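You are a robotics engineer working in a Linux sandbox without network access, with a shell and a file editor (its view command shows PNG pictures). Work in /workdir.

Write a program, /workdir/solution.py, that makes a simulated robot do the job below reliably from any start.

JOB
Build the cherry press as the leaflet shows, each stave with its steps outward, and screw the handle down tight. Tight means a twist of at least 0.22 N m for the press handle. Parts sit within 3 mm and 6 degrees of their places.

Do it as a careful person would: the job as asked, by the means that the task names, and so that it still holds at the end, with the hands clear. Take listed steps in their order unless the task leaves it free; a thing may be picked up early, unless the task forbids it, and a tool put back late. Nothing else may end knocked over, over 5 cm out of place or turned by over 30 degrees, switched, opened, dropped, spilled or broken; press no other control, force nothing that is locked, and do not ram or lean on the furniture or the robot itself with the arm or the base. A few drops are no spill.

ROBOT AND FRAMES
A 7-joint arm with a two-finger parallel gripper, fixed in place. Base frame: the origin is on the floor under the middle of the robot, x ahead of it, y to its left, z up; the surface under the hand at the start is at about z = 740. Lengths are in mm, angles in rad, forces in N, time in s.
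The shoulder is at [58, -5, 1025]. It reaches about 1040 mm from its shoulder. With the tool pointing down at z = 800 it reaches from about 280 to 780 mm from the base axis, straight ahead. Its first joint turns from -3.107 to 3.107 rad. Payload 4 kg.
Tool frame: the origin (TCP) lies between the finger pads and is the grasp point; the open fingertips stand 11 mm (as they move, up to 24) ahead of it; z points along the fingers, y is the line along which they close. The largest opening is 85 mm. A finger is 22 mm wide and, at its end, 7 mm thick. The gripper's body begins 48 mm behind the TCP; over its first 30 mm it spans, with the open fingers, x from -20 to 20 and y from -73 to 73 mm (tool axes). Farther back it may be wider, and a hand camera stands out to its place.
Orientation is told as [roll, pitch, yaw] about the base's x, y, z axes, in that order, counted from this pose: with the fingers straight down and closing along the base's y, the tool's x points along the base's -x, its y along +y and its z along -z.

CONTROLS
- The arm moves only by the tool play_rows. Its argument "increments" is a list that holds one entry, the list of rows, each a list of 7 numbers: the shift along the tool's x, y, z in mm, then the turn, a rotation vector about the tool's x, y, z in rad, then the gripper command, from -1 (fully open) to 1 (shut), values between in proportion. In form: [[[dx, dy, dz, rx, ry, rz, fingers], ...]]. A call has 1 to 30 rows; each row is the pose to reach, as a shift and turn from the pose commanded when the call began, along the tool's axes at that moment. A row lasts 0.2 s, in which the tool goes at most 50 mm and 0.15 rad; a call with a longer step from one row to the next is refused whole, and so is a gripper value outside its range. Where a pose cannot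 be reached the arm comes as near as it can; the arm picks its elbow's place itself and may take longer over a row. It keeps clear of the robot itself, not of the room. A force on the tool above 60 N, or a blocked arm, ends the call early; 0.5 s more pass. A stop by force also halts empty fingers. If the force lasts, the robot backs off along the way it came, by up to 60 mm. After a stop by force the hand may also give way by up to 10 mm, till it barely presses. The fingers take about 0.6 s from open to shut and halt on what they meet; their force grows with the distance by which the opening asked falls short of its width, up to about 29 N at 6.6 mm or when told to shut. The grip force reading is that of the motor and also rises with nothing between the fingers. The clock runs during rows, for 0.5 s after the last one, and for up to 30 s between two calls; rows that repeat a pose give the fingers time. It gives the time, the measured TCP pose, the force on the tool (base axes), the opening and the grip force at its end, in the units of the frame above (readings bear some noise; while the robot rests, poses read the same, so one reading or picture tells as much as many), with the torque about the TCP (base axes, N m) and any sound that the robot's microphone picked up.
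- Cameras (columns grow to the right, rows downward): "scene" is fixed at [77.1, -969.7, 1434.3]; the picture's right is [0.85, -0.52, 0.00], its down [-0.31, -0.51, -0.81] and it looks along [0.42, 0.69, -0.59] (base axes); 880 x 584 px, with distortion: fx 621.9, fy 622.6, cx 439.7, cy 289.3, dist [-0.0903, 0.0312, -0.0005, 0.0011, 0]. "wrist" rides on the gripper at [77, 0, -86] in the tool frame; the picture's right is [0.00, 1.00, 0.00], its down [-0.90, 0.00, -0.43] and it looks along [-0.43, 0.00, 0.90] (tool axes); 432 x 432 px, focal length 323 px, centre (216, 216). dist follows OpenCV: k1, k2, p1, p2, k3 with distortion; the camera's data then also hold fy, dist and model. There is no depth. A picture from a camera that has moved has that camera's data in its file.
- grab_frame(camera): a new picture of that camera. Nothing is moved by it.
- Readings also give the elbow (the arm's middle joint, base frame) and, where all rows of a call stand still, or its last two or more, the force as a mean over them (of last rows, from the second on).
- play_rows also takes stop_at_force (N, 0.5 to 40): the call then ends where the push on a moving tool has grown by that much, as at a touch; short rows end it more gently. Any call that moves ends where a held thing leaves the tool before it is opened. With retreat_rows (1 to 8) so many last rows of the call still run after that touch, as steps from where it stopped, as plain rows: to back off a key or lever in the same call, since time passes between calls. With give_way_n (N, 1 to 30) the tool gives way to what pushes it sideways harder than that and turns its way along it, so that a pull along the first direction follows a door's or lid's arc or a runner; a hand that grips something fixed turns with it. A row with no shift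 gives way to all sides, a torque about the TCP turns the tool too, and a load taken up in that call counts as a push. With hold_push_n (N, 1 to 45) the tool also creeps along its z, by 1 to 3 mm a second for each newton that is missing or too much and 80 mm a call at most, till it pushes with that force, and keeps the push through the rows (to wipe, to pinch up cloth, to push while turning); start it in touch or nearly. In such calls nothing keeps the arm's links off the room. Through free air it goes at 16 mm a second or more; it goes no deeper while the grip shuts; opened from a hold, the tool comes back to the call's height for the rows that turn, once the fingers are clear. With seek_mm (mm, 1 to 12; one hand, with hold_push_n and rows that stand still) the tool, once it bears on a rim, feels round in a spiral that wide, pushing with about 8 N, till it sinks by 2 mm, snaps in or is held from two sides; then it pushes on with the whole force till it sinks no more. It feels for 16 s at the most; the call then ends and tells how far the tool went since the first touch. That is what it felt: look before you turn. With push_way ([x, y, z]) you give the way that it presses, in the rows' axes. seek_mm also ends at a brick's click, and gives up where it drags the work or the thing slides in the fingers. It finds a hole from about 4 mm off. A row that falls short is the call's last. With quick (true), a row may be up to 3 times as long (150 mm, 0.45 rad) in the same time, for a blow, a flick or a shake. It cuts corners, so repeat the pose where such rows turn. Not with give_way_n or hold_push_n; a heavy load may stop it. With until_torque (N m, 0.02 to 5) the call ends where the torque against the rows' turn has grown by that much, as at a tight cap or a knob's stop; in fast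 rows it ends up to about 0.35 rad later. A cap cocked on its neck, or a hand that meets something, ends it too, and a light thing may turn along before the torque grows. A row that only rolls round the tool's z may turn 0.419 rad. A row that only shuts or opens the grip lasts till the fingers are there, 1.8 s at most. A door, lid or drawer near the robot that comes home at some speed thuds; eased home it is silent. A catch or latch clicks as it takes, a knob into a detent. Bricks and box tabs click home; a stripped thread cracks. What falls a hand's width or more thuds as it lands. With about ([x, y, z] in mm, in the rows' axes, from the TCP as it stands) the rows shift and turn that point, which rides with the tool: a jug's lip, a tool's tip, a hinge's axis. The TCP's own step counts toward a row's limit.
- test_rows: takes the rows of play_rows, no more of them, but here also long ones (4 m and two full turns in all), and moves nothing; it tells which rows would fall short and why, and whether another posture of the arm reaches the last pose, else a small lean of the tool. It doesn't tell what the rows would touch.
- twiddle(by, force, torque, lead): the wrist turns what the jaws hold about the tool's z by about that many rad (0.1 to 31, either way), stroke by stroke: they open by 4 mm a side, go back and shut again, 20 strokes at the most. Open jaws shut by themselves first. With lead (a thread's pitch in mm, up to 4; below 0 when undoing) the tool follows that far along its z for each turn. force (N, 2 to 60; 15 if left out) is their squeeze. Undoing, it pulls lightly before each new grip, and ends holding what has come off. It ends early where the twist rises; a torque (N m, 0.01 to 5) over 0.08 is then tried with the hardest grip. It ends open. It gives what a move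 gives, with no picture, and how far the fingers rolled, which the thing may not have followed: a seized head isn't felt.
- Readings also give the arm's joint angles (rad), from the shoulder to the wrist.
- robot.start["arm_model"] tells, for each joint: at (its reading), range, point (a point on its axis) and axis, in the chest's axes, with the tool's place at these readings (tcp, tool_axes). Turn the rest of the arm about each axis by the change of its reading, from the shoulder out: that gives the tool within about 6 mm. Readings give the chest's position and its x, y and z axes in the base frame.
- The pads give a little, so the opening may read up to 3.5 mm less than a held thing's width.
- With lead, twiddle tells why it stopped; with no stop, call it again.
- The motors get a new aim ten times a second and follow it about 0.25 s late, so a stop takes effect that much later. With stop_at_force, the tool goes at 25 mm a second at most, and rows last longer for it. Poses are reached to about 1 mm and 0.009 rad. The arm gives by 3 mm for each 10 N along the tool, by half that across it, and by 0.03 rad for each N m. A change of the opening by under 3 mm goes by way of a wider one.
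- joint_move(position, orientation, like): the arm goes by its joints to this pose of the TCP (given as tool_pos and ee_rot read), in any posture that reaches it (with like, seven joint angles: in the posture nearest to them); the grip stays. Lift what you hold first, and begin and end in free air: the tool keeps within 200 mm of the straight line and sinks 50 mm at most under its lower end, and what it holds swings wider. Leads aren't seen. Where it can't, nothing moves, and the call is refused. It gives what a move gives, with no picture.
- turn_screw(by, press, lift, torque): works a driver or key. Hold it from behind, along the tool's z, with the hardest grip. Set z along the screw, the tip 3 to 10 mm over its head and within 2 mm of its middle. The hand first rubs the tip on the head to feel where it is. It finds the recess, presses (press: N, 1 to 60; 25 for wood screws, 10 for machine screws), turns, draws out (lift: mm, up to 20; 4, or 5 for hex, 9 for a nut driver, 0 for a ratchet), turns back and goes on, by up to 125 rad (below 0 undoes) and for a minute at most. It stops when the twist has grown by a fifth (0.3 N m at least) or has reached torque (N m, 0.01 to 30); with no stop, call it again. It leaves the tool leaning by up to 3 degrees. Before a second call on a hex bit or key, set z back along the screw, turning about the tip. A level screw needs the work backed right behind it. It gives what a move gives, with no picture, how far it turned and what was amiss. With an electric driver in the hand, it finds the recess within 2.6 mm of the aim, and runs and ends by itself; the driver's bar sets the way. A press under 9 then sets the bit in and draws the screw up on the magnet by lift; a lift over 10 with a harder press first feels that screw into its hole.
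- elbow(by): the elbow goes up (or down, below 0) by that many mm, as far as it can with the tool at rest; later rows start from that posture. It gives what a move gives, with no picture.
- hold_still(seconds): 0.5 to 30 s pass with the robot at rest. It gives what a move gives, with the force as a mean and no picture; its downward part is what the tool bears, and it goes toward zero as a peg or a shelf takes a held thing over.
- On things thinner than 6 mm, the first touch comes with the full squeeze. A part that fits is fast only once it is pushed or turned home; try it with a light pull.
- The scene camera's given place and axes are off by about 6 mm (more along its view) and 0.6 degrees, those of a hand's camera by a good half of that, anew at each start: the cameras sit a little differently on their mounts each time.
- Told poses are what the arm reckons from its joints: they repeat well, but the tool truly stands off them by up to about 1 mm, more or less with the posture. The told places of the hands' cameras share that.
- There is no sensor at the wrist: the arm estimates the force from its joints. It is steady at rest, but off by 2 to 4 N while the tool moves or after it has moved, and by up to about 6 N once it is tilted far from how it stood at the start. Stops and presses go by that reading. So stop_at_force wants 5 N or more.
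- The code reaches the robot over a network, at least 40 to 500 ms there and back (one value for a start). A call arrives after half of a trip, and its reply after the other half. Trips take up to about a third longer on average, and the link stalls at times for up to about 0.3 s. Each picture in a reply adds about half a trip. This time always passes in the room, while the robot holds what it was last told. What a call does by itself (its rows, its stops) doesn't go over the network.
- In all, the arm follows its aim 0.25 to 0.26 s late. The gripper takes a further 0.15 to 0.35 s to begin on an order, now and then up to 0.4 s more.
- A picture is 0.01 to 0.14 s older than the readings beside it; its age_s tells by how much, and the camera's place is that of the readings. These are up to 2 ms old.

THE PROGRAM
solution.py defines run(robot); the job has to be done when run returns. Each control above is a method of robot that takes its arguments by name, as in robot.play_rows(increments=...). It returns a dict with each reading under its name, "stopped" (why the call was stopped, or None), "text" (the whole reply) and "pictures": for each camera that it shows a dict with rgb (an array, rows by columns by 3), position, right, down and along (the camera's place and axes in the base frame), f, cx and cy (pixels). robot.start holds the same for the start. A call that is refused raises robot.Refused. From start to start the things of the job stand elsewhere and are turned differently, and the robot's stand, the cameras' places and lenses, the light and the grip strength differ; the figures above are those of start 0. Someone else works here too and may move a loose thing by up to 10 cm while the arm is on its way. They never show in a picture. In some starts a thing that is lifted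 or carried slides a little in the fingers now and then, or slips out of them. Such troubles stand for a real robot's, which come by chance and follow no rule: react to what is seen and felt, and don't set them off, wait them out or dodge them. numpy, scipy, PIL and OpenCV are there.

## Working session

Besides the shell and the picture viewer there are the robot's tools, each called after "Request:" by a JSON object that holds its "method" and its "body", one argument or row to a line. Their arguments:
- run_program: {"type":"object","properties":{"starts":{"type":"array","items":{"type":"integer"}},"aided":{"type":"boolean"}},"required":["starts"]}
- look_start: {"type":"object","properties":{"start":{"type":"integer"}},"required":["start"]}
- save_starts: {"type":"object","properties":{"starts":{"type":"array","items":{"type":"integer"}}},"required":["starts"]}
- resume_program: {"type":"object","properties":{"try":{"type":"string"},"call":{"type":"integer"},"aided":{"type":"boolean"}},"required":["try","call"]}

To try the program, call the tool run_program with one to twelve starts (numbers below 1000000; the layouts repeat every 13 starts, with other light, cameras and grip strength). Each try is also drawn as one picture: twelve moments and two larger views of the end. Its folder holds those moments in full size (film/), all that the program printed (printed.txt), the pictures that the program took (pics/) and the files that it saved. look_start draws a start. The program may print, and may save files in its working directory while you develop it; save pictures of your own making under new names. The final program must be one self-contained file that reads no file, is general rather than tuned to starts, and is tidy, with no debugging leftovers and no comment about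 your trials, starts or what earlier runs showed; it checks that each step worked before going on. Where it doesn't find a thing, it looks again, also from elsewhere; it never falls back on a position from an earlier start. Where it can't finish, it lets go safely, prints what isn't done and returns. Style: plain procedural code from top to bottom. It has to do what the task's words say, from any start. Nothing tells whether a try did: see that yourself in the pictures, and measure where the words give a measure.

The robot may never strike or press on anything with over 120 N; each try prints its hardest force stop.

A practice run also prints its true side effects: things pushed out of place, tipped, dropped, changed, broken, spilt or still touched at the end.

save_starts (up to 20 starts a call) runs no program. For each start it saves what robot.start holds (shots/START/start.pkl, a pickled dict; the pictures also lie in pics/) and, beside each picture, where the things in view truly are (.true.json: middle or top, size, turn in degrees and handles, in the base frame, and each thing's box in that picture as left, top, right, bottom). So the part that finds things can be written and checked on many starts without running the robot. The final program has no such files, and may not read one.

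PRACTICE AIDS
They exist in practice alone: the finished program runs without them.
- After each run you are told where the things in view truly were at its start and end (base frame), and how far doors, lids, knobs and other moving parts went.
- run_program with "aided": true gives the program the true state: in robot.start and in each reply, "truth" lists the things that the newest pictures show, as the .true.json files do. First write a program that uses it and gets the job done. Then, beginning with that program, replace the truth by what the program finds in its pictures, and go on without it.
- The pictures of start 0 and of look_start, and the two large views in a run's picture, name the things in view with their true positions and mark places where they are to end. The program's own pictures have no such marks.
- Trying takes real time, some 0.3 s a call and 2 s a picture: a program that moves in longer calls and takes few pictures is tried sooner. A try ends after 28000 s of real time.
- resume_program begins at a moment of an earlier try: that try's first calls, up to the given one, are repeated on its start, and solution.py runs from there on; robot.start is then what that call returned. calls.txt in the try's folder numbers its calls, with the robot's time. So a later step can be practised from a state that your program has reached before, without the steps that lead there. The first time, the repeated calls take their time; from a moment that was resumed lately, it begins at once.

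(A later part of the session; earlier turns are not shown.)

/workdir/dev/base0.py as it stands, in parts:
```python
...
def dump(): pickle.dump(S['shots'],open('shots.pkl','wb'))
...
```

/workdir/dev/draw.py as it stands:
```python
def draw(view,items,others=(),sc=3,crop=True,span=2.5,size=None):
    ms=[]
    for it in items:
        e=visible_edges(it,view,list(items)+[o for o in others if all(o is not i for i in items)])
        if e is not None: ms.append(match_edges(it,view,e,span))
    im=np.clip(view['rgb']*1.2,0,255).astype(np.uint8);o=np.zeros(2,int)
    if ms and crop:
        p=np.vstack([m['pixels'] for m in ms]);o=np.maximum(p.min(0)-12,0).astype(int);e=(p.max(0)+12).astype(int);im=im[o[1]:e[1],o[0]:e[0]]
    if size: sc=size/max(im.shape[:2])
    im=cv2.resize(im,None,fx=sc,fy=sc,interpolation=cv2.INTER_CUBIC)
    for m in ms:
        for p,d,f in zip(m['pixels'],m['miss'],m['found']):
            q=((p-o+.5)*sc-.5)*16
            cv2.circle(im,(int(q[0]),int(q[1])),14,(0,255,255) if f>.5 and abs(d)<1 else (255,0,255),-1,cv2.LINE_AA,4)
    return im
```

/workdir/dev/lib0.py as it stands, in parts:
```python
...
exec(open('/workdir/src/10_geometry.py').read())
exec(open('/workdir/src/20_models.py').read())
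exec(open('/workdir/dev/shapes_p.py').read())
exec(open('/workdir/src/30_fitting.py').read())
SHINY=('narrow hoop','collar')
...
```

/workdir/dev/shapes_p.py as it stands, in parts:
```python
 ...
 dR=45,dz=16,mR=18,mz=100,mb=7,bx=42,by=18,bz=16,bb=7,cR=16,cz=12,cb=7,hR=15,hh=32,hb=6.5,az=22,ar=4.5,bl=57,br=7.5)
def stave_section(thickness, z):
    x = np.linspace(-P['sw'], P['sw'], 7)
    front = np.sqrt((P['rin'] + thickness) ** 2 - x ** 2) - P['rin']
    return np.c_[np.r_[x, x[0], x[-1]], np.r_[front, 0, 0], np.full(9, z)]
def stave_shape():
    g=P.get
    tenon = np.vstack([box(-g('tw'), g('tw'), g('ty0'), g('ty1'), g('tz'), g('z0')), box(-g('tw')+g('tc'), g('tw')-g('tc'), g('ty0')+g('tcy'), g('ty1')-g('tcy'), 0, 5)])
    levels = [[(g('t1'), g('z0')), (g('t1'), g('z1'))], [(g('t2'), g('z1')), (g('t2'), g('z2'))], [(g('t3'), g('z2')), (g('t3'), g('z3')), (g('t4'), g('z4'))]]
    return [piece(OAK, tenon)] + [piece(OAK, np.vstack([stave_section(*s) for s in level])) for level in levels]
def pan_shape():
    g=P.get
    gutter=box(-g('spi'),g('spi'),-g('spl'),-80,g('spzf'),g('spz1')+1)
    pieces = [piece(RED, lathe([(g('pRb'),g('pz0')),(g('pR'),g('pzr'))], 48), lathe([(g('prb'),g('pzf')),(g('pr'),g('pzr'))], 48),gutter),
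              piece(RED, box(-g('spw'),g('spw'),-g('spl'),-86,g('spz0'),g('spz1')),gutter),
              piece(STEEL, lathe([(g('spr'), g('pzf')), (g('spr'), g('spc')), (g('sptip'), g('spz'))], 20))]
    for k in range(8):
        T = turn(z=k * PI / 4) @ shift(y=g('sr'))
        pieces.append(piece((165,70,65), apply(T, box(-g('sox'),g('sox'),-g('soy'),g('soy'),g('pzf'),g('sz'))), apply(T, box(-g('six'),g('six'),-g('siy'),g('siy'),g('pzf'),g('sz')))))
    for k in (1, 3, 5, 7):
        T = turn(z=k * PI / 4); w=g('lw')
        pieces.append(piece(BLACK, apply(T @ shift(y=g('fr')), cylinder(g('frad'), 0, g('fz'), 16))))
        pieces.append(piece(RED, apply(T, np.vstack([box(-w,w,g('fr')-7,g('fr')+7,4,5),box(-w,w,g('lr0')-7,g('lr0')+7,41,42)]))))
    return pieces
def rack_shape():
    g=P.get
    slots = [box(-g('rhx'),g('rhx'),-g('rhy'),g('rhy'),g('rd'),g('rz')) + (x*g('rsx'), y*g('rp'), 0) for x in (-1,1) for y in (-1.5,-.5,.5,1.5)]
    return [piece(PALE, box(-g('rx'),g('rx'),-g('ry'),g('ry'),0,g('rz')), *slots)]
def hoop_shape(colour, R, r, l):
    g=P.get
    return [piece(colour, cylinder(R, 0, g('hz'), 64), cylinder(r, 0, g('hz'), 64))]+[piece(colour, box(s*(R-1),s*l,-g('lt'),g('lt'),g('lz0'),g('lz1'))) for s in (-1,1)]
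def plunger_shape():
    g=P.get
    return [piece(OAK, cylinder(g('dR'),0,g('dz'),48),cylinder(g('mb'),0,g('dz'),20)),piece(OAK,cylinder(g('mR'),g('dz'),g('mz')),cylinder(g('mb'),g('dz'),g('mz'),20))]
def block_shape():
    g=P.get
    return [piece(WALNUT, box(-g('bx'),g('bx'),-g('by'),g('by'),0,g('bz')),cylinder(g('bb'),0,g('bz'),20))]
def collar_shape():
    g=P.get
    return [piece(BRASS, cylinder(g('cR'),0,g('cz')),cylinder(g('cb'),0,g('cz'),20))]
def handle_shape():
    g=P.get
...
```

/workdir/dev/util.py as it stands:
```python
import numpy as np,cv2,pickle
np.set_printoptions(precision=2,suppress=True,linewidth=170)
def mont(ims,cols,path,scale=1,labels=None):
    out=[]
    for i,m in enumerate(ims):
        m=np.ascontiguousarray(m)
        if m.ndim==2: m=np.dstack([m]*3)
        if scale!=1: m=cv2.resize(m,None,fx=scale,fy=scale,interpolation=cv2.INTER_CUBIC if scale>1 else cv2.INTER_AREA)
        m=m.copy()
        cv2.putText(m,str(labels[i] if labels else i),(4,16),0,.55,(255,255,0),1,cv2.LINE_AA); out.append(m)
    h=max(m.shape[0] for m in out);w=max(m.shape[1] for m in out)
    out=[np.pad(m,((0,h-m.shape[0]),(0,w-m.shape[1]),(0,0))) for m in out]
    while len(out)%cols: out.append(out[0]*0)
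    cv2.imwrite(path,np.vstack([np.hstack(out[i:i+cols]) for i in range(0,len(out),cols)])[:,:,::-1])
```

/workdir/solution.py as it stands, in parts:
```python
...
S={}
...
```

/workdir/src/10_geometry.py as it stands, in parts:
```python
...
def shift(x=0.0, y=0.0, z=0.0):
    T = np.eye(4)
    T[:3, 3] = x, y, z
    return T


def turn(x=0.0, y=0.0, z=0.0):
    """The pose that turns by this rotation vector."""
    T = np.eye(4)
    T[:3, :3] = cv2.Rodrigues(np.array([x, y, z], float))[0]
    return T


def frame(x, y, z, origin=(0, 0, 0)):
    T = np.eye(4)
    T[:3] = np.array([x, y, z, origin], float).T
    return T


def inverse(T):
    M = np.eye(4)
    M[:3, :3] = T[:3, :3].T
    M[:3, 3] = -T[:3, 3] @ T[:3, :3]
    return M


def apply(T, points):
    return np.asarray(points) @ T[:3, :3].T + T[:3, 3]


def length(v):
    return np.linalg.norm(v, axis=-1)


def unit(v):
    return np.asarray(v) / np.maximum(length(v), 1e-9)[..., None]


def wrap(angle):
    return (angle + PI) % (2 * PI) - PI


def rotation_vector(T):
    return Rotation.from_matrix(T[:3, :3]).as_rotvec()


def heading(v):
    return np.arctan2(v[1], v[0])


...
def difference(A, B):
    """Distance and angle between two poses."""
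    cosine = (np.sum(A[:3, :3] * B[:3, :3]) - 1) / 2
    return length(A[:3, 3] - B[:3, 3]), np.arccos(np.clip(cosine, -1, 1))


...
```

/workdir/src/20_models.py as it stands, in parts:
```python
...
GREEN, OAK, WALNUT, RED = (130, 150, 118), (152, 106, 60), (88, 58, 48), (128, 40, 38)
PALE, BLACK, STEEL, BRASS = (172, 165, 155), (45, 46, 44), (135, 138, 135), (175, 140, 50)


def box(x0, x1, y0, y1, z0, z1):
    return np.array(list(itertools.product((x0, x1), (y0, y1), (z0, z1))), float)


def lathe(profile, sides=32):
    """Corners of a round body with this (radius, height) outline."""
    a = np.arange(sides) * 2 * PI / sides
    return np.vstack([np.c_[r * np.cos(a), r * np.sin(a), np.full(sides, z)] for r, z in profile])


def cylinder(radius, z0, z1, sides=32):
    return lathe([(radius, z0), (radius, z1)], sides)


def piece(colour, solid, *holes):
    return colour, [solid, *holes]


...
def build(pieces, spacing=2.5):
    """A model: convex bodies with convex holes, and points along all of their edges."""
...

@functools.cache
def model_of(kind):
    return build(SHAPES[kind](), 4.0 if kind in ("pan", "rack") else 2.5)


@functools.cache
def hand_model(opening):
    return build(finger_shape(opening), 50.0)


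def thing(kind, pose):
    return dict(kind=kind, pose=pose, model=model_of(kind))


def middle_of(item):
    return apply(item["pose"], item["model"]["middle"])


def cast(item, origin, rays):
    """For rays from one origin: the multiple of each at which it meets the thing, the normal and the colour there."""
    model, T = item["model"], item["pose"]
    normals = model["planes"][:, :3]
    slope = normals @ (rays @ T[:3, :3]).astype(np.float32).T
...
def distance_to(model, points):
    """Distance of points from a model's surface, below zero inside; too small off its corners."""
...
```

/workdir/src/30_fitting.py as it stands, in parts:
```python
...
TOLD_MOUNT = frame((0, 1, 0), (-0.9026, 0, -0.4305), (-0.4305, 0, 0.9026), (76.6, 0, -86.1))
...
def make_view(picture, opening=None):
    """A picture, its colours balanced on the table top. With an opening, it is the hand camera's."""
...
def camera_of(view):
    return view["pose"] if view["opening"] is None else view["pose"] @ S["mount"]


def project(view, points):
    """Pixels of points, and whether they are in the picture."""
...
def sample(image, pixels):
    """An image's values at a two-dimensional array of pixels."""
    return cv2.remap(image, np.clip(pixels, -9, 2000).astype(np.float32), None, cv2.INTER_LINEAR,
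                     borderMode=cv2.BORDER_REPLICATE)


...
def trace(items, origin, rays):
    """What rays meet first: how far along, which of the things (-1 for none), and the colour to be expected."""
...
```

View /workdir/v/a.png

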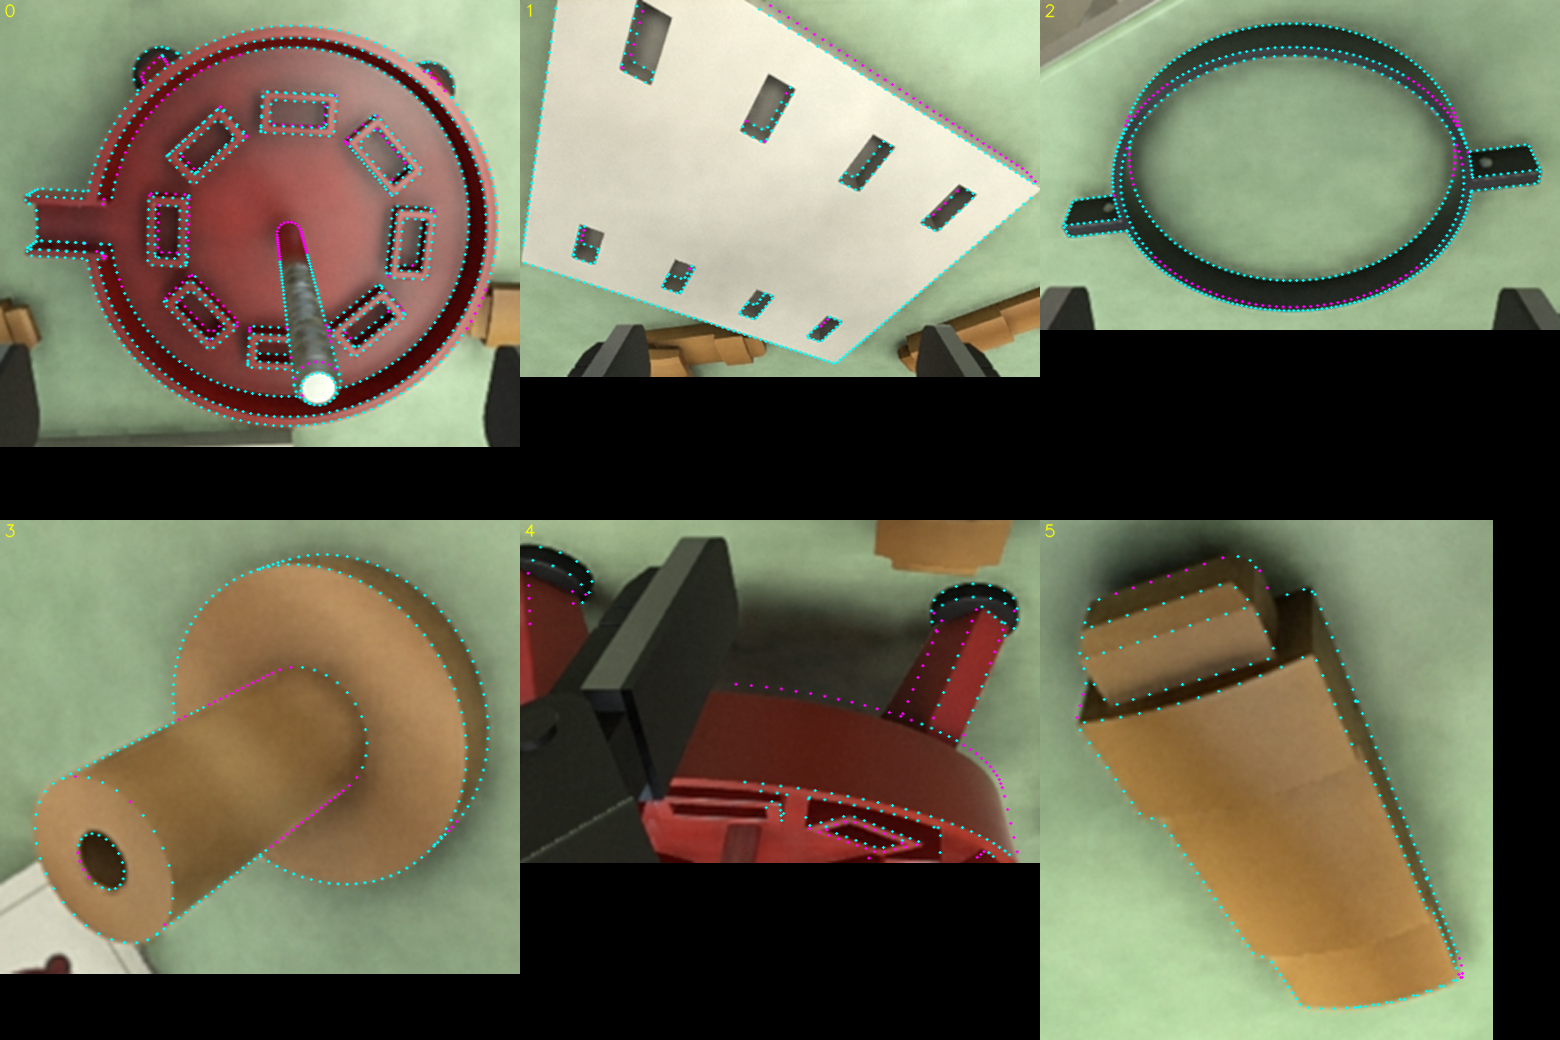

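```bash
cd /workdir; python3 - <<'EOF'
shapes='''def stave_section(thickness, z):
    x = np.linspace(-17, 17, 7)
    front = np.sqrt((BASKET + thickness) ** 2 - x ** 2) - BASKET
    return np.c_[np.r_[x, -17, 17], np.r_[front, 0, 0], np.full(9, z)]


def stave_shape():
    """x runs across it, y from its flat back to its steps, z from the tenon's tip to its top."""
    tenon = np.vstack([box(-12, 12, 4, 14, 3, 11), box(-10, 10, 6, 12, 0, 5)])
    levels = [[(18, 11), (18, 31)], [(14, 31), (14, 76)], [(10, 76), (10, 102.5), (7.5, 107)]]
    return [piece(OAK, tenon)] + [piece(OAK, np.vstack([stave_section(*s) for s in level])) for level in levels]


def pan_shape():
    """The origin is on the table under the spindle; the spout points along -y."""
    gutter = box(-10.6, 10.6, -121, -80, 50, 67)
    pieces = [piece(RED, lathe([(89.2, 43), (94, 66)], 48), lathe([(85.6, 52), (89, 66)], 48), gutter),
              piece(RED, box(-14, 14, -121, -86, 45.5, 64), gutter),
              piece(STEEL, lathe([(5.9, 52), (5.9, 205), (4.4, SPINDLE_TOP)], 20))]
    for k in range(8):
        T = turn(z=k * PI / 4) @ shift(y=57)
        pieces.append(piece(LIGHT_RED, apply(T, box(-16.1, 16.1, -8.8, 8.8, 52, 61.6)),
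                            apply(T, box(-12.5, 12.5, -5.55, 5.55, 52, 61.6))))
    for k in (1, 3, 5, 7):
        T = turn(z=k * PI / 4)
        pieces.append(piece(BLACK, apply(T @ shift(y=98), cylinder(14.5, 0, 5, 16))))
        pieces.append(piece(RED, apply(T, np.vstack([box(-8, 8, 89, 106, 4, 5), box(-8, 8, 66, 85, 43, 44)]))))
    return pieces


def rack_shape():
    slots = [box(-12.7, 12.7, -5.7, 5.7, 6, 17.8) + (x, y, 0) for x, y in RACK_SLOTS]
    return [piece(PALE, box(-85, 85, -105, 105, 0, 17.8), *slots)]


def hoop_shape(colour, radius):
    lugs = [piece(colour, box(radius - 1, radius + 24, -3.4, 3.4, 0, 15.6) * (side, 1, 1)) for side in (-1, 1)]
    return [piece(colour, cylinder(radius, 0, 16, 64), cylinder(radius - 3.3, 0, 16, 64))] + lugs


def plunger_shape():
    return [piece(OAK, cylinder(46, 0, 16, 48), cylinder(6.5, 0, 16, 20)),
            piece(OAK, cylinder(19, 16, 100), cylinder(6.5, 16, 100, 20))]


def handle_shape():
    bar = shift(z=24.3) @ turn(y=PI / 2)
    ball = lathe([(8 * np.sin(a), 8 * np.cos(a)) for a in np.linspace(0.2, PI - 0.2, 9)], 18)
    pieces = [piece(RED, cylinder(15, 0, 32), cylinder(6.2, 0, 32, 20))]
    for side in (-1, 1):
        pieces.append(piece(RED, apply(bar, cylinder(4.8, side * 14, side * 50, 18))))
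        pieces.append(piece(RED, ball + (side * 56, 0, 24.3)))
    return pieces


SHAPES = {"stave": stave_shape, "pan": pan_shape, "rack": rack_shape, "plunger": plunger_shape,
          "handle": handle_shape,
          "wide hoop": lambda: hoop_shape(BLACK, 66.5),
          "narrow hoop": lambda: hoop_shape(STEEL, 62.5),
          "block": lambda: [piece(WALNUT, box(-42, 42, -18, 18, 0, 16), cylinder(7, 0, 16, 20))],
          "collar": lambda: [piece(BRASS, cylinder(17, 0, 12), cylinder(7.5, 0, 12, 20))]}
SHINY = ("narrow hoop", "collar")


def fingertip(opening):
    """How far the fingertips stand ahead of the TCP."""
    return np.sqrt(57.5 ** 2 - (opening / 2 - 5.5) ** 2) - 33


def finger_bodies(opening):
    """Pad, finger and links on the tool's +y side."""
    half, tip = opening / 2, fingertip(opening)
    swing = 0.8 * (1 - opening / 85) - 0.13
    y, z = 30.6 + 31.8 * np.cos(swing), -83.5 + 31.8 * np.sin(swing)
    knuckle = np.vstack([box(-1, 1, half + 2, half + 14, tip - 50, tip - 38),
                         box(-1, 1, half + 20, half + 31, tip - 56, tip - 46)])
    return [box(-11, 11, half, half + 7.5, tip - 37.5, tip),
            np.vstack([box(-8, 8, half + 5, half + 11, tip - 40, tip - 18), knuckle * (14, 1, 1)]),
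            np.vstack([knuckle * (20, 1, 1), box(-20, 20, 8, 36, -88, -74), box(-14, 14, y - 9, y + 11, z - 9, z + 9)])]


def finger_shape(opening):
    """Both fingers, a little too large, for telling what they hide."""
    return [piece(BLACK, (body[:, None] + box(-1, 1, -0.6, 1, -1, 1)).reshape(-1, 3) * (1, side, 1))
            for body in finger_bodies(opening) for side in (-1, 1)]


def hand_shape(opening):
    """The fingers on the +y side, and the palm, wrist and cameras with some room around them."""
    rest = [box(-22, 22, -44, 44, -95, -63), lathe([(40, -84), (50, -105), (52, -330)], 12),
            np.vstack([box(56, 108, -20, 20, -120, -74), box(35, 70, -20, 20, -150, -120)]),
            box(30, 88, -54, 54, -182, -128), box(-74, -30, -28, 28, -148, -82)]
    return [piece(BLACK, body) for body in finger_bodies(opening) + rest]
'''
s=open('src/20_models.py').read()
s=s.replace('#SHAPES\n',shapes)
s=s.replace('''BRASS = (172, 165, 155), (45, 46, 44), (135, 138, 135), (175, 140, 50)
''','''BRASS = (172, 165, 155), (45, 46, 44), (135, 138, 135), (175, 140, 50)
LIGHT_RED = (165, 70, 65)
BASKET = 48.0  # from the spindle's axis to the back of a stave
SPINDLE_TOP = 208.0
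RACK_SLOTS = list(itertools.product((-55, 55), (-75, -25, 25, 75)))
''')
s=s.replace('''@functools.cache
def hand_model(opening):
    return build(finger_shape(opening), 50.0)
''','''@functools.cache
def finger_model(opening):
    return build(finger_shape(opening), 50.0)


@functools.cache
def hand_model(opening):
    return build(hand_shape(opening), 50.0)


@functools.cache
def skin_of(kind):
    """Points all over a part's surface."""
    model = model_of(kind)
    low, high = model["hull"].min(0), model["hull"].max(0)
    step = 6.0 if kind in ("pan", "rack") else 4.0
    grid = np.stack(np.meshgrid(*[np.linspace(a, b, int((b - a) / step) + 2) for a, b in zip(low, high)]), -1)
    points = np.vstack([grid.reshape(-1, 3), model["marks"]])
    depth = np.concatenate([distance_to(model, part) for part in np.array_split(points, 20)])
    points = points[(depth < 0.1) & (depth > -0.6 * step)]
    return points[np.unique((points / (step / 2)).round(), axis=0, return_index=True)[1]]
''')
open('src/20_models.py','w').write(s)
s=open('src/30_fitting.py').read().replace('hand_model(','finger_model(')
open('src/30_fitting.py','w').write(s)
EOF
cat > src/40_arm.py <<'EOF'

# ---------------------------------------------------------------- the arm

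JOINT_LOW = np.array([-2.6, -0.9, 0.16, -2.7, 0.28, -2.97])  # joints 1, 2, 4, 5, 6, 7; joint 3 stays at zero
JOINT_HIGH = np.array([2.6, 1.75, 2.42, 2.7, 1.97, 2.97])
DOWN = frame((-1, 0, 0), (0, 1, 0), (0, 0, -1))


def learn_arm(start):
    points = np.array(start["arm_model"]["point"] + [start["arm_model"]["tcp"]]) + start["chest position"]
    S["shoulder"] = np.r_[points[0, :2], points[1, 2]]
    S["links"] = length(points[[3, 5, 7]] - points[[1, 3, 5]])


def joints_for(T):
    """The posture with the elbow up that reaches a tool pose, or None."""
    upper, fore, hand = S["links"]
    wrist = T[:3, 3] - hand * T[:3, 2] - S["shoulder"]
    cosine = (wrist @ wrist - upper ** 2 - fore ** 2) / (2 * upper * fore)
    if abs(cosine) >= 1 or np.hypot(*wrist[:2]) < 170:
        return None
    elbow, base = np.arccos(cosine), heading(wrist)
    lift = np.arctan2(np.hypot(*wrist[:2]), wrist[2]) - np.arctan2(fore * np.sin(elbow), upper + fore * cosine)
    M = (turn(z=base) @ turn(y=lift + elbow))[:3, :3].T @ T[:3, :3]
    q = np.array([base, lift, elbow, -heading(M[:, 2]), np.arccos(np.clip(M[2, 2], -1, 1)), heading(M[2])])
    return q if np.all((q > JOINT_LOW) & (q < JOINT_HIGH)) else None


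def pose_for(q):
    """Tool pose, elbow and wrist for a posture."""
    upper, fore, hand = S["links"]
    elbow = shift(*S["shoulder"]) @ turn(z=q[0]) @ turn(y=q[1]) @ shift(z=upper)
    wrist = elbow @ turn(y=q[2]) @ shift(z=fore)
    return wrist @ turn(z=-q[3]) @ turn(y=q[4]) @ turn(z=PI - q[5]) @ shift(z=hand), elbow[:3, 3], wrist[:3, 3]


def strain(q):
    """Grows as a posture nears the end of a joint."""
    return np.sum(np.maximum(0, 1 - np.minimum(q - JOINT_LOW, JOINT_HIGH - q) / 0.3) ** 2)


def joints_now():
    return np.delete(S["reply"]["joint angles"], 2)


def note(reply):
    T = shift(*reply["tool_pos"])
    T[:3, :3] = Rotation.from_euler("xyz", reply["ee_rot"]).as_matrix()
    S.update(reply=reply, tool=T @ DOWN, opening=reply["grip_width"])
    return reply


def play(poses, **options):
    """Takes the tool through poses, one to a row. Tells whether it got to the end unhindered."""
    for first in range(0, len(poses), 30):
        steps = [inverse(S["tool"]) @ T for T in poses[first:first + 30]]
        rows = [[*map(float, D[:3, 3]), *map(float, rotation_vector(D)), S["fingers"]] for D in steps]
        reply = note(S["robot"].play_rows(increments=[rows], **options))
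        gap, angle = difference(S["tool"], poses[first + len(rows) - 1])
        if reply["stopped"] or gap > 6 or angle > 0.03:
            return False
    return True


def paced(poses, speed=1.0):
    """Rows along a fine chain of poses, starting and ending gently."""
    effort = [max(gap / 43, angle / 0.118, 1e-6) for gap, angle in map(difference, poses, poses[1:])]
    done = np.r_[0, np.cumsum(effort)] / speed
    for count in itertools.count(1):
        steps = np.minimum(1, 0.35 * np.minimum(np.arange(count) + 1, count - np.arange(count)))
        if steps.sum() >= done[-1]:
            break
    rows = []
    for place in np.interp(np.cumsum(steps) / steps.sum() * done[-1], done, np.arange(len(poses))):
        k = min(int(place), len(poses) - 2)
        D = inverse(poses[k]) @ poses[k + 1]
        rows.append(poses[k] @ shift(*D[:3, 3] * (place - k)) @ turn(*rotation_vector(D) * (place - k)))
    return rows


def glide(T, speed=1.0, **options):
    """A straight move of the tool."""
    return play(paced([S["tool"], T], speed), **options)


def aim_fingers(opening):
    S["fingers"] = float(np.clip(1 - opening / 42.5, -1, 1))


def set_fingers(opening):
    aim_fingers(opening)
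    play([S["tool"]] * 2)


def snapshot():
    view = make_view(S["robot"].grab_frame(camera="wrist")["pictures"]["wrist"], S["opening"])
    S["tool"] = view["pose"]
    return view


def scene_view():
    return make_view(S["robot"].grab_frame(camera="scene")["pictures"]["scene"])

EOF
cat > dev/mk.sh <<'EOF'
#!/bin/bash
# usage: mk.sh [dev tail files...]  -> solution.py
cd /workdir; cat src/*.py "$@" > solution.py; python3 -c "import ast;ast.parse(open('solution.py').read())"
EOF
chmod +x dev/mk.sh
cat > dev/lib.py <<'EOF'
import glob,time,json,os,sys
exec(open('/workdir/dev/util.py').read())
for _f in sorted(glob.glob('/workdir/src/*.py')): exec(compile(open(_f).read(),_f,'exec'))
S['mount']=TOLD_MOUNT.copy()
exec(open('/workdir/dev/draw.py').read())
EOF
python3 -c "
exec(open('dev/lib.py').read())
ims=[]
for i in (11,2,1,4,5,8):
    st=pickle.load(open(f'shots/{i}/start.pkl','rb'));note(st);learn_arm(st)
    q=joints_for(S['tool']);print(q,joints_now(),None if q is None else difference(pose_for(q)[0],S['tool']))
    v=make_view(st['pictures']['scene']);c=project(v,apply(S['tool'],[0,0,-70]))[0].astype(int);o=np.maximum(c-60,0)
    im=cv2.resize((np.clip(v['rgb'][o[1]:o[1]+120,o[0]:o[0]+120]/255,0,1)**.6*255).astype(np.uint8),None,fx=4,fy=4,interpolation=cv2.INTER_CUBIC)
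    for b in hand_model(85)['corners']:
      for sd in (1,-1):
        p=(project(v,apply(S['tool'],b*[1,sd,1]))[0]-o+.5)*4
        cv2.polylines(im,[cv2.convexHull(p.astype(np.int32))],True,(0,255,255))
    ims.append(im)
mont(ims,3,'v/a.png')
print({k:len(skin_of(k)) for k in SHAPES})
"
```

```text
[ 0.72  0.25  1.39 -0.    1.5   2.42] [0.72 0.25 1.39 0.   1.5  2.42] (np.float64(8.038873388460929e-14), np.float64(0.0))
[ 0.62  0.47  1.3  -0.    1.37  2.52] [0.49 0.48 1.29 0.1  1.38 2.44] (np.float64(0.0), np.float64(2.1073424255447017e-08))
[ 0.25  0.22  1.49 -0.    1.43  2.9 ] [-0.53  0.43  1.47  0.4   1.51  2.5 ] (np.float64(1.4210854715202004e-14), np.float64(2.1073424255447017e-08))
None [ 1.86 -0.63  1.63  0.58  1.76  2.47] None
[-1.6   0.38  1.47 -0.    1.29 -1.54] [-1.6   0.38  1.47  0.    1.29 -1.54] (np.float64(1.632702903446565e-13), np.float64(2.1073424255447017e-08))
[ 1.28  0.28  1.49 -0.    1.38  1.87] [1.27 0.28 1.49 0.   1.38 1.87] (np.float64(2.360884497795176e-13), np.float64(0.0))
{'stave': 1073, 'pan': 3466, 'rack': 3136, 'plunger': 3126, 'handle': 1628, 'wide hoop': 3192, 'narrow hoop': 2824, 'block': 946, 'collar': 396}
```

View /workdir/v/a.png

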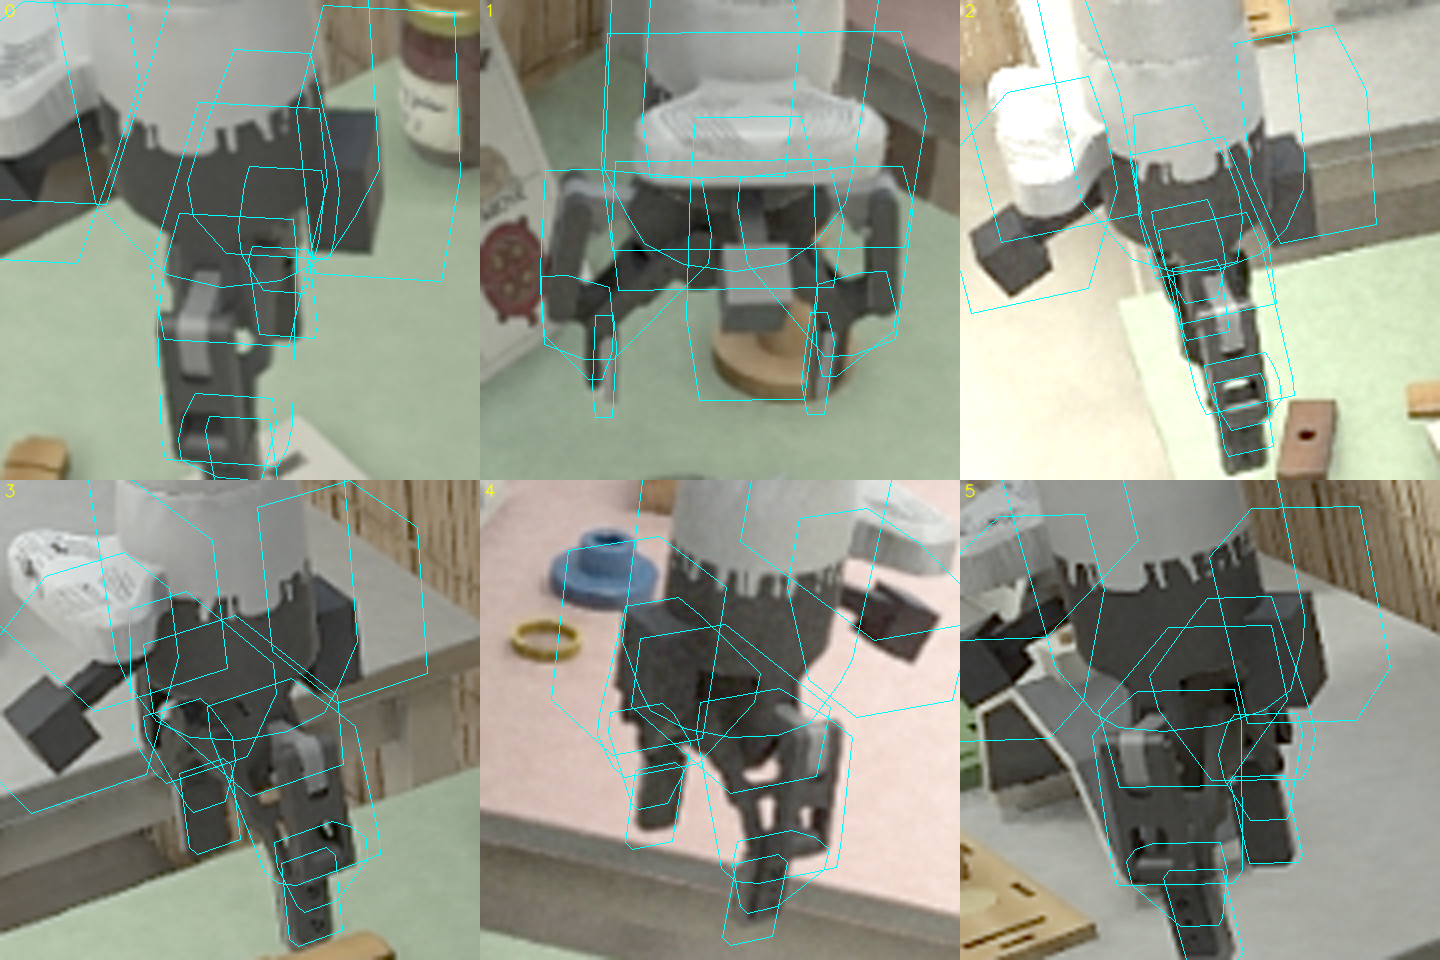

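```bash
cd /workdir; python3 - <<'EOF'
s=open('src/20_models.py').read()
s=s.replace('box(-74, -30, -28, 28, -148, -82)','box(-64, -30, -24, 24, -142, -82)').replace('box(-14, 14, y - 9','box(-19, 19, y - 9')
open('src/20_models.py','w').write(s)
s=open('src/40_arm.py').read()
s=s.replace('def joints_for(T):','def joints_for(T, slack=0.0):').replace('(q > JOINT_LOW) & (q < JOINT_HIGH)','(q > JOINT_LOW - slack) & (q < JOINT_HIGH + slack)').replace('< 170:','< 170 - 200 * slack:')
open('src/40_arm.py','w').write(s)
EOF
cat > src/50_paths.py <<'EOF'

# ---------------------------------------------------------------- keeping clear

def cloud_without(*left_out):
    """Points on everything that stands on the table, but for some things."""
    skins = [apply(item["pose"], skin_of(item["kind"])) for item in things_without(*left_out)]
    return np.vstack([S["clutter"]] + skins)


def things_without(*left_out):
    return [item for item in S["things"] if all(item is not other for other in left_out)]


def gap_to(model, local, far):
    """Least distance of a model from points in its own axes; no more than far."""
    near = local[np.all((local > model["hull"].min(0) - far) & (local < model["hull"].max(0) + far), 1)]
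    return min(far, distance_to(model, near).min()) if len(near) else far


def lowest(model, T):
    """Height of a model's lowest point over the table."""
    return (model["hull"] @ T[2, :3]).min() + T[2, 3] - TABLE


def hand_gap(T, opening, cloud, far=25.0):
    local = apply(inverse(T), cloud)
    local[:, 1] = np.abs(local[:, 1])
    return gap_to(hand_model(round(opening)), local, far)


def hand_height(T, opening):
    model = hand_model(round(opening))
    return min(lowest(model, T), lowest(model, T @ np.diag([1, -1, 1, 1])))


def arm_gap(q, cloud):
    """Least distance of the forearm from the table and from what stands high on it."""
    _, elbow, wrist = pose_for(q)
    high = cloud[cloud[:, 2] > min(elbow[2], wrist[2]) - 90] - wrist
    share = np.clip(high @ (elbow - wrist) / S["links"][1] ** 2, 0, 1)
    return min(length(high - share[:, None] * (elbow - wrist)).min(initial=999), wrist[2] - TABLE) - 65


def clearance(q, cloud):
    """Least distance of the arm, the hand and what it holds from everything else, up to 25 mm."""
    T = pose_for(q)[0]
    gaps = [hand_gap(T, S["opening"], cloud), hand_height(T, S["opening"]), arm_gap(q, cloud)]
    if S["held"]:
        model, pose = S["held"]["model"], T @ S["in hand"]
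        gaps += [gap_to(model, apply(inverse(pose), cloud), 25.0), lowest(model, pose)]
    return min(gaps)


def inside_table(points):
    """How far points are inside the table's outline."""
    return -(np.asarray(points)[..., :2] @ S["outline"][:, :2].T + S["outline"][:, 2]).max(-1)


def raised(q, height):
    """A posture that holds the tool so much higher, drawn in or pushed out as far as that takes."""
    T = pose_for(q)[0]
    for inward in (0, 40, 80, -60, 130, 200, -120, 280):
        higher = joints_for(shift(-inward * np.cos(q[0]), -inward * np.sin(q[0]), height) @ T, 0.04)
        if higher is not None and np.abs(higher - q).max() < 1.8:
            return higher
    return q - [0, height / 600, 0, 0, 0, 0]


def chain(corners):
    """Close postures along straight lines between some."""
    legs = [np.linspace(a, b, int(np.abs(b - a) @ [35, 35, 28, 16, 18, 8] / 1.5) + 2)[1:]
            for a, b in zip(corners, corners[1:])]
    return np.vstack([corners[0]] + legs)


def route_cost(postures):
    """Short routes are best, and those that carry a part low, over the table and not over the press."""
    tools = [pose_for(q)[0] for q in postures[::3]]
    cost = float(len(postures))
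    if S["held"]:
        places = np.array([apply(T @ S["in hand"], S["held"]["model"]["middle"]) for T in tools])
        cost += 20 * np.sum(inside_table(places) < 40) + np.sum(places[:, 2] - TABLE) / 150
        cost += 8 * np.sum(length(places[:, :2] - S["pan"]["pose"][:2, 3]) < 120)
    return cost


def route_is_clear(postures, cloud):
    ends = [min(20, 0.8 * clearance(q, cloud) - 1, clearance(q, cloud) - 1) for q in postures[[0, -1]]]
    for k in sorted(range(len(postures)), key=lambda k: k % 5):
        needed = min(ends[0] if k < 6 else 20, ends[1] if k >= len(postures) - 6 else 20)
        if clearance(postures[k], cloud) < needed:
            return False
    return True


def find_route(start, goal):
    cloud = cloud_without()
    heights = (0, 50, 110, 190, 290)
    ups = [[raised(start, h)] if h else [] for h in heights]
    downs = [[raised(goal, h)] if h else [] for h in heights]
    routes = [[start, *up, *down, goal] for up in ups for down in downs]
    if S["held"]:
        for up, down in zip(ups[:4], downs[:4]):
            a, b = (up or [start])[0], (down or [goal])[0]
            for outward, height in ((0, 0), (90, 0), (0, 60)):
                half = pose_for((a + b) / 2)[0]
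                half[:3, 3] = (pose_for(a)[0][:3, 3] + pose_for(b)[0][:3, 3]) / 2
                middle = joints_for(shift(*outward * unit(half[:2, 3]), height) @ half)
                if middle is not None:
                    routes.append([start, *up, middle, *down, goal])
    for postures in sorted(map(chain, routes), key=route_cost):
        if route_is_clear(postures, cloud):
            return postures
    return None


def swing_to(T, q):
    """Goes to a pose by the joints, with the elbow up."""
    angles = Rotation.from_matrix((T @ DOWN)[:3, :3]).as_euler("xyz")
    try:
        note(S["robot"].joint_move(position=T[:3, 3].tolist(), orientation=angles.tolist(),
                                   like=np.insert(q, 2, 0).tolist()))
    except S["robot"].Refused:
        return False
    return not S["reply"]["stopped"] and difference(S["tool"], T)[0] < 6


def posture_now():
    q = joints_for(S["tool"], 0.5)
    if q is None:
        return joints_now()
    return joints_now() + wrap(q - joints_now())


def travel(T):
    """Takes the tool to a pose by a clear route. Tells whether it got there."""
    goal = joints_for(T, 0.05)
    postures = None if goal is None else find_route(posture_now(), goal)
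    if postures is None:
        return False
    arrived = play(paced([pose_for(q)[0] for q in postures], 0.8 if S["held"] else 1.0))
    if not S["reply"]["stopped"] and abs(S["reply"]["joint angles"][2]) > 0.35 and joints_for(S["tool"]) is not None:
        swing_to(S["tool"], posture_now())
    return arrived


# ---------------------------------------------------------------- choosing views

def share_in_sight(points, eye, others):
    return np.mean(trace(others, eye, points - eye)[0] > 0.98)


def look_at(points, distance, slant, earlier=(), ignore=(), twist=0.0):
    """Takes a picture of some points from about that distance and that slant, unlike the earlier views.

    With twist, the hand is also to be turned unlike in those. Gives None where no view is to be had.
    """
    points = np.atleast_2d(points)
    target, here, options = points.mean(0), posture_now(), []
    old_ways = [unit(camera_of(view)[:3, 3] - target) for view in earlier]
    others = [item for item in things_without(*ignore) if apply(item["pose"], item["model"]["hull"])[:, 2].max() > 795]
    to_tool = turn(x=-0.08) @ inverse(S["mount"])
    for lean, side in [(0, 0)] + list(itertools.product((14, 27, 40, 52), range(0, 360, 30))):
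        way = turn(-lean * DEG * np.sin(side * DEG), lean * DEG * np.cos(side * DEG))
        cost = abs(lean - slant) / 22 + sum(6 * max(0, 1 - length(way[:3, 2] - old) / 0.6) for old in old_ways)
        cost += 8 * (1 - share_in_sight(points, target + distance * way[:3, 2], others))
        for extra, roll in itertools.product((0, 50, 110, 200), range(0, 360, 30)):
            T = shift(*target) @ way @ shift(z=distance + extra) @ turn(z=roll * DEG) @ DOWN @ to_tool
            q = joints_for(T)
            if q is not None:
                alike = sum(max(0, 1 - difference(T, view["pose"])[1] / 1.5) for view in earlier) if twist else 0
                options.append((cost + extra / 45 + strain(q) + 0.5 * length(q - here) + twist * alike, T, q))
    cloud, tries = cloud_without(), 0
    for _, T, q in sorted(options, key=lambda option: option[0]):
        if clearance(q, cloud) >= 25 and hand_height(T, S["opening"]) > 60:
            if travel(T):
                return snapshot()
            tries += 1
            if tries == 3:
                break
    return None

EOF
cat > src/60_finding.py <<'EOF'

# ---------------------------------------------------------------- finding things

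def greenness(view):
    """1 where a picture shows the table top, 0 elsewhere."""
    if "green" not in view:
        r, g, b = np.moveaxis(cv2.GaussianBlur(view["rgb"], (0, 0), 0.8), -1, 0)
        view["green"] = np.clip(np.minimum(g - r, g - b) / (g + 6) / 0.04 - 0.8, 0, 1) * (g < 1.5 * b + 4)
    return view["green"]


def grid_over(centre, half, step, height=0.0):
    """A square of points over the table; its rows run along x."""
    ticks = np.arange(-half, half + step / 2, step)
    return np.stack(np.broadcast_arrays(ticks + centre[0], ticks[:, None] + centre[1], TABLE + height), -1)


def table_points(views):
    """Points where the views show the table top."""
    grid = grid_over((0, 0), 1500, 10)
    green = np.zeros(grid.shape[:2], bool)
    for view in views:
        pixels, seen = project(view, grid)
        green |= seen & (sample(greenness(view), pixels) > 0.9)
    green = ndimage.binary_opening(green, iterations=2)
    labels, count = ndimage.label(ndimage.binary_dilation(green, iterations=6))
    return grid[green & (labels == 1 + np.argmax(ndimage.sum(green, labels, np.arange(1, count + 2))))][:, :2]


def survey_pose(bearing, far):
    radius, lean = (690, 0.68) if far else (400, 0.42)
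    return shift(*S["shoulder"][:2]) @ turn(z=bearing) @ shift(radius, 0, 1075) @ turn(y=PI - lean) @ turn(z=PI)


def survey():
    """Pictures from high over all of the table that the arm can reach, and one of the scene camera."""
    views, visited = [scene_view()], set()
    while True:
        ground = table_points(views) - S["shoulder"][:2]
        wanted = []
        for step, far in itertools.product(range(-7, 8), (False, True)):
            spot = (830 if far else 470) * np.array([np.cos(step * 0.34), np.sin(step * 0.34)])
            if (step, far) not in visited and np.sum(length(ground - spot) < 130) > 60:
                wanted.append((step, far))
        if not wanted:
            return views
        step, far = min(wanted, key=lambda stop: (stop[0], stop[1] == stop[0] % 2))
        visited.add((step, far))
        if travel(survey_pose(step * 0.34, far)):
            views.append(snapshot())


def begin(robot):
    S.clear()
    S.update(robot=robot, mount=TOLD_MOUNT, fingers=-1.0, held=None, things=[], clutter=np.zeros((0, 3)))
    note(robot.start)
    learn_arm(robot.start)
    glide(shift(z=max(5, 1120 - S["tool"][2, 3])) @ S["tool"])
    for height in (45, 0, 100):
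        T = shift(z=height) @ survey_pose(heading(S["tool"][:2, 3] - S["shoulder"][:2]), False)
        if swing_to(T, joints_for(T)):
            break

EOF
cat > dev/t_survey.py <<'EOF'
import pickle,time
RAW=[]
_mv=make_view
def make_view(p,opening=None):
    RAW.append((p,opening)); return _mv(p,opening)
_tr=travel
def travel(T):
    ok=_tr(T); print(ok,S['reply']['clock'],S['reply']['joint angles'],np.round(difference(S['tool'],T),3)); return ok
def run(robot):
    t=time.time()
    begin(robot); print(S['reply']['joint angles'])
    v=survey()
    pickle.dump(RAW,open('raw.pkl','wb'))
    print(len(v),time.time()-t)
EOF
dev/mk.sh dev/t_survey.py; python3 -c "
exec(open('dev/lib.py').read())
st=pickle.load(open(f'shots/0/start.pkl','rb'));note(st);learn_arm(st)
print(joints_for(survey_pose(0,0)),joints_for(survey_pose(0,1)),survey_pose(0,1)@TOLD_MOUNT)
print([len(table_points([make_view(pickle.load(open(f,'rb'))['pictures']['scene'])])) for f in glob.glob('shots/*/start.pkl')])
"
```

```text
[ 0.   -0.07  1.92 -0.    0.87  0.  ] [ 0.    0.47  1.36 -0.    0.62  0.  ] [[   0.     -0.97    0.23  755.52]
 [  -1.     -0.     -0.     -0.2 ]
 [   0.     -0.23   -0.97 1190.11]
 [   0.      0.      0.      1.  ]]
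[5662, 5821, 5843, 5700, 5866, 5482, 5598, 5652, 5405, 0, 5391, 5304, 5321, 5969, 5358, 5990, 5884, 6111, 5466, 5386, 5057]
```

Request:
{"method": "run_program", "body": {
  "starts": [13]
}}

```text
start 13: the program ran to its end; ended at 10 s after 3 calls; force stops 0; side effects: none; picture: runs/005_start13/film.png
truly, at the start (base frame, mm): cherry press pan middle [592.0, -177.0, 844.0], turned 87.0 degrees; oak stave middle [455.0, 108.0, 747.0], turned 154.0 degrees; oak stave middle [771.0, -98.0, 749.0], turned 105.0 degrees; oak stave middle [783.0, 82.0, 749.0], turned 43.0 degrees; oak stave middle [485.0, 33.0, 749.0], turned 13.0 degrees; oak stave middle [466.0, 166.0, 763.0], turned -16.0 degrees; oak stave middle [665.0, 247.0, 749.0], turned -113.0 degrees; oak stave middle [830.0, 86.0, 757.0], turned -59.0 degrees; oak stave middle [423.0, -117.0, 749.0], turned -93.0 degrees; wide hoop middle [433.0, -476.0, 748.0], turned 70.0 degrees; narrow hoop middle [645.0, -380.0, 748.0], turned -90.0 degrees; pressing plunger middle [724.0, -582.0, 790.0], turned -76.0 degrees; spacer block middle [387.0, 131.0, 748.0], turned 178.0 degrees; spacer block middle [492.0, 317.0, 748.0], turned -156.0 degrees; thrust collar middle [411.0, -260.0, 746.0], turned -64.0 degrees; press handle middle [553.0, -671.0, 756.0], turned 128.0 degrees
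truly, at the end (base frame, mm): cherry press pan middle [592.0, -177.0, 844.0], turned 87.0 degrees; oak stave middle [455.0, 108.0, 747.0], turned 154.0 degrees; oak stave middle [771.0, -98.0, 749.0], turned 105.0 degrees; oak stave middle [783.0, 82.0, 749.0], turned 43.0 degrees; oak stave middle [485.0, 33.0, 749.0], turned 13.0 degrees; oak stave middle [466.0, 166.0, 763.0], turned -16.0 degrees; oak stave middle [665.0, 247.0, 749.0], turned -113.0 degrees; oak stave middle [830.0, 86.0, 757.0], turned -59.0 degrees; oak stave middle [423.0, -117.0, 749.0], turned -93.0 degrees; wide hoop middle [433.0, -476.0, 748.0], turned 70.0 degrees; narrow hoop middle [645.0, -380.0, 748.0], turned -90.0 degrees; pressing plunger middle [724.0, -582.0, 790.0], turned -76.0 degrees; spacer block middle [387.0, 131.0, 748.0], turned 178.0 degrees; spacer block middle [492.0, 317.0, 748.0], turned -156.0 degrees; thrust collar middle [411.0, -260.0, 746.0], turned -64.0 degrees; press handle middle [553.0, -671.0, 756.0], turned 128.0 degrees
[0.106, -0.091, -0.003, 1.792, -0.012, 1.019, 0.016]
1 4.526425123214722
```

```bash
cd /workdir; python3 -c "
exec(open('dev/lib.py').read())
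ims=[]
for i in sorted(int(x) for x in os.listdir('shots')):
  st=pickle.load(open(f'shots/{i}/start.pkl','rb'));out=[]
  t=json.load(open(f'shots/{i}/pics/000_scene.true.json'))['things']
  pts=np.array([x['centre'] for x in t]);g=(pts[:,None]*.5+pts[None]*.5);g[...,2]=740
  for c,o in (('scene',None),('wrist',85)):
    v=make_view(st['pictures'][c],o);px,ok=project(v,g);col=sample(st['pictures'][c]['rgb'].astype(np.float32),px)[ok]
    r=col[:,1]/(col[:,0]+1);col=col[(r>np.percentile(r,70))&(col[:,1]>60)];m=np.median(col,0);out+=[m[1],m[1]/m[0],m[1]/m[2]]
  print(i,np.array(out))
  if i in (13,49): ims.append(st['pictures']['scene']['rgb'])
mont(ims,2,'v/a.png',.7)
"
```

```text
0 [153.38   1.05   1.29 147.08   1.1    1.26]
1 [151.58   1.05   1.39 159.08   1.06   1.28]
2 [150.39   1.09   1.27 132.56   1.1    1.27]
3 [169.29   1.06   1.27 127.5    1.06   1.3 ]
4 [146.56   1.08   1.32 146.45   1.08   1.3 ]
5 [156.97   1.13   1.29 153.97   1.08   1.34]
6 [146.94   1.08   1.32 162.84   1.1    1.29]
7 [173.89   1.09   1.34 172.12   1.02   1.32]
8 [174.19   1.06   1.29 173.87   1.05   1.25]
9 [159.69   1.12   1.26 147.43   1.16   1.23]
10 [144.99   1.12   1.28 153.5    1.12   1.18]
11 [172.07   1.16   1.24 156.41   1.14   1.25]
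12 [151.33   1.11   1.25 161.94   1.12   1.29]
13 [157.67   1.02   1.35 159.75   1.09   1.31]
14 [171.06   1.09   1.28 183.91   1.13   1.28]
15 [180.74   1.05   1.29 187.48   1.09   1.29]
23 [188.     1.09   1.27 192.25   1.13   1.25]
26 [155.12   1.03   1.39 139.04   1.11   1.32]
36 [184.44   1.1    1.28 182.16   1.13   1.22]
39 [174.63   1.07   1.36 157.42   1.11   1.36]
49 [152.8    1.1    1.3  160.44   1.04   1.31]
```

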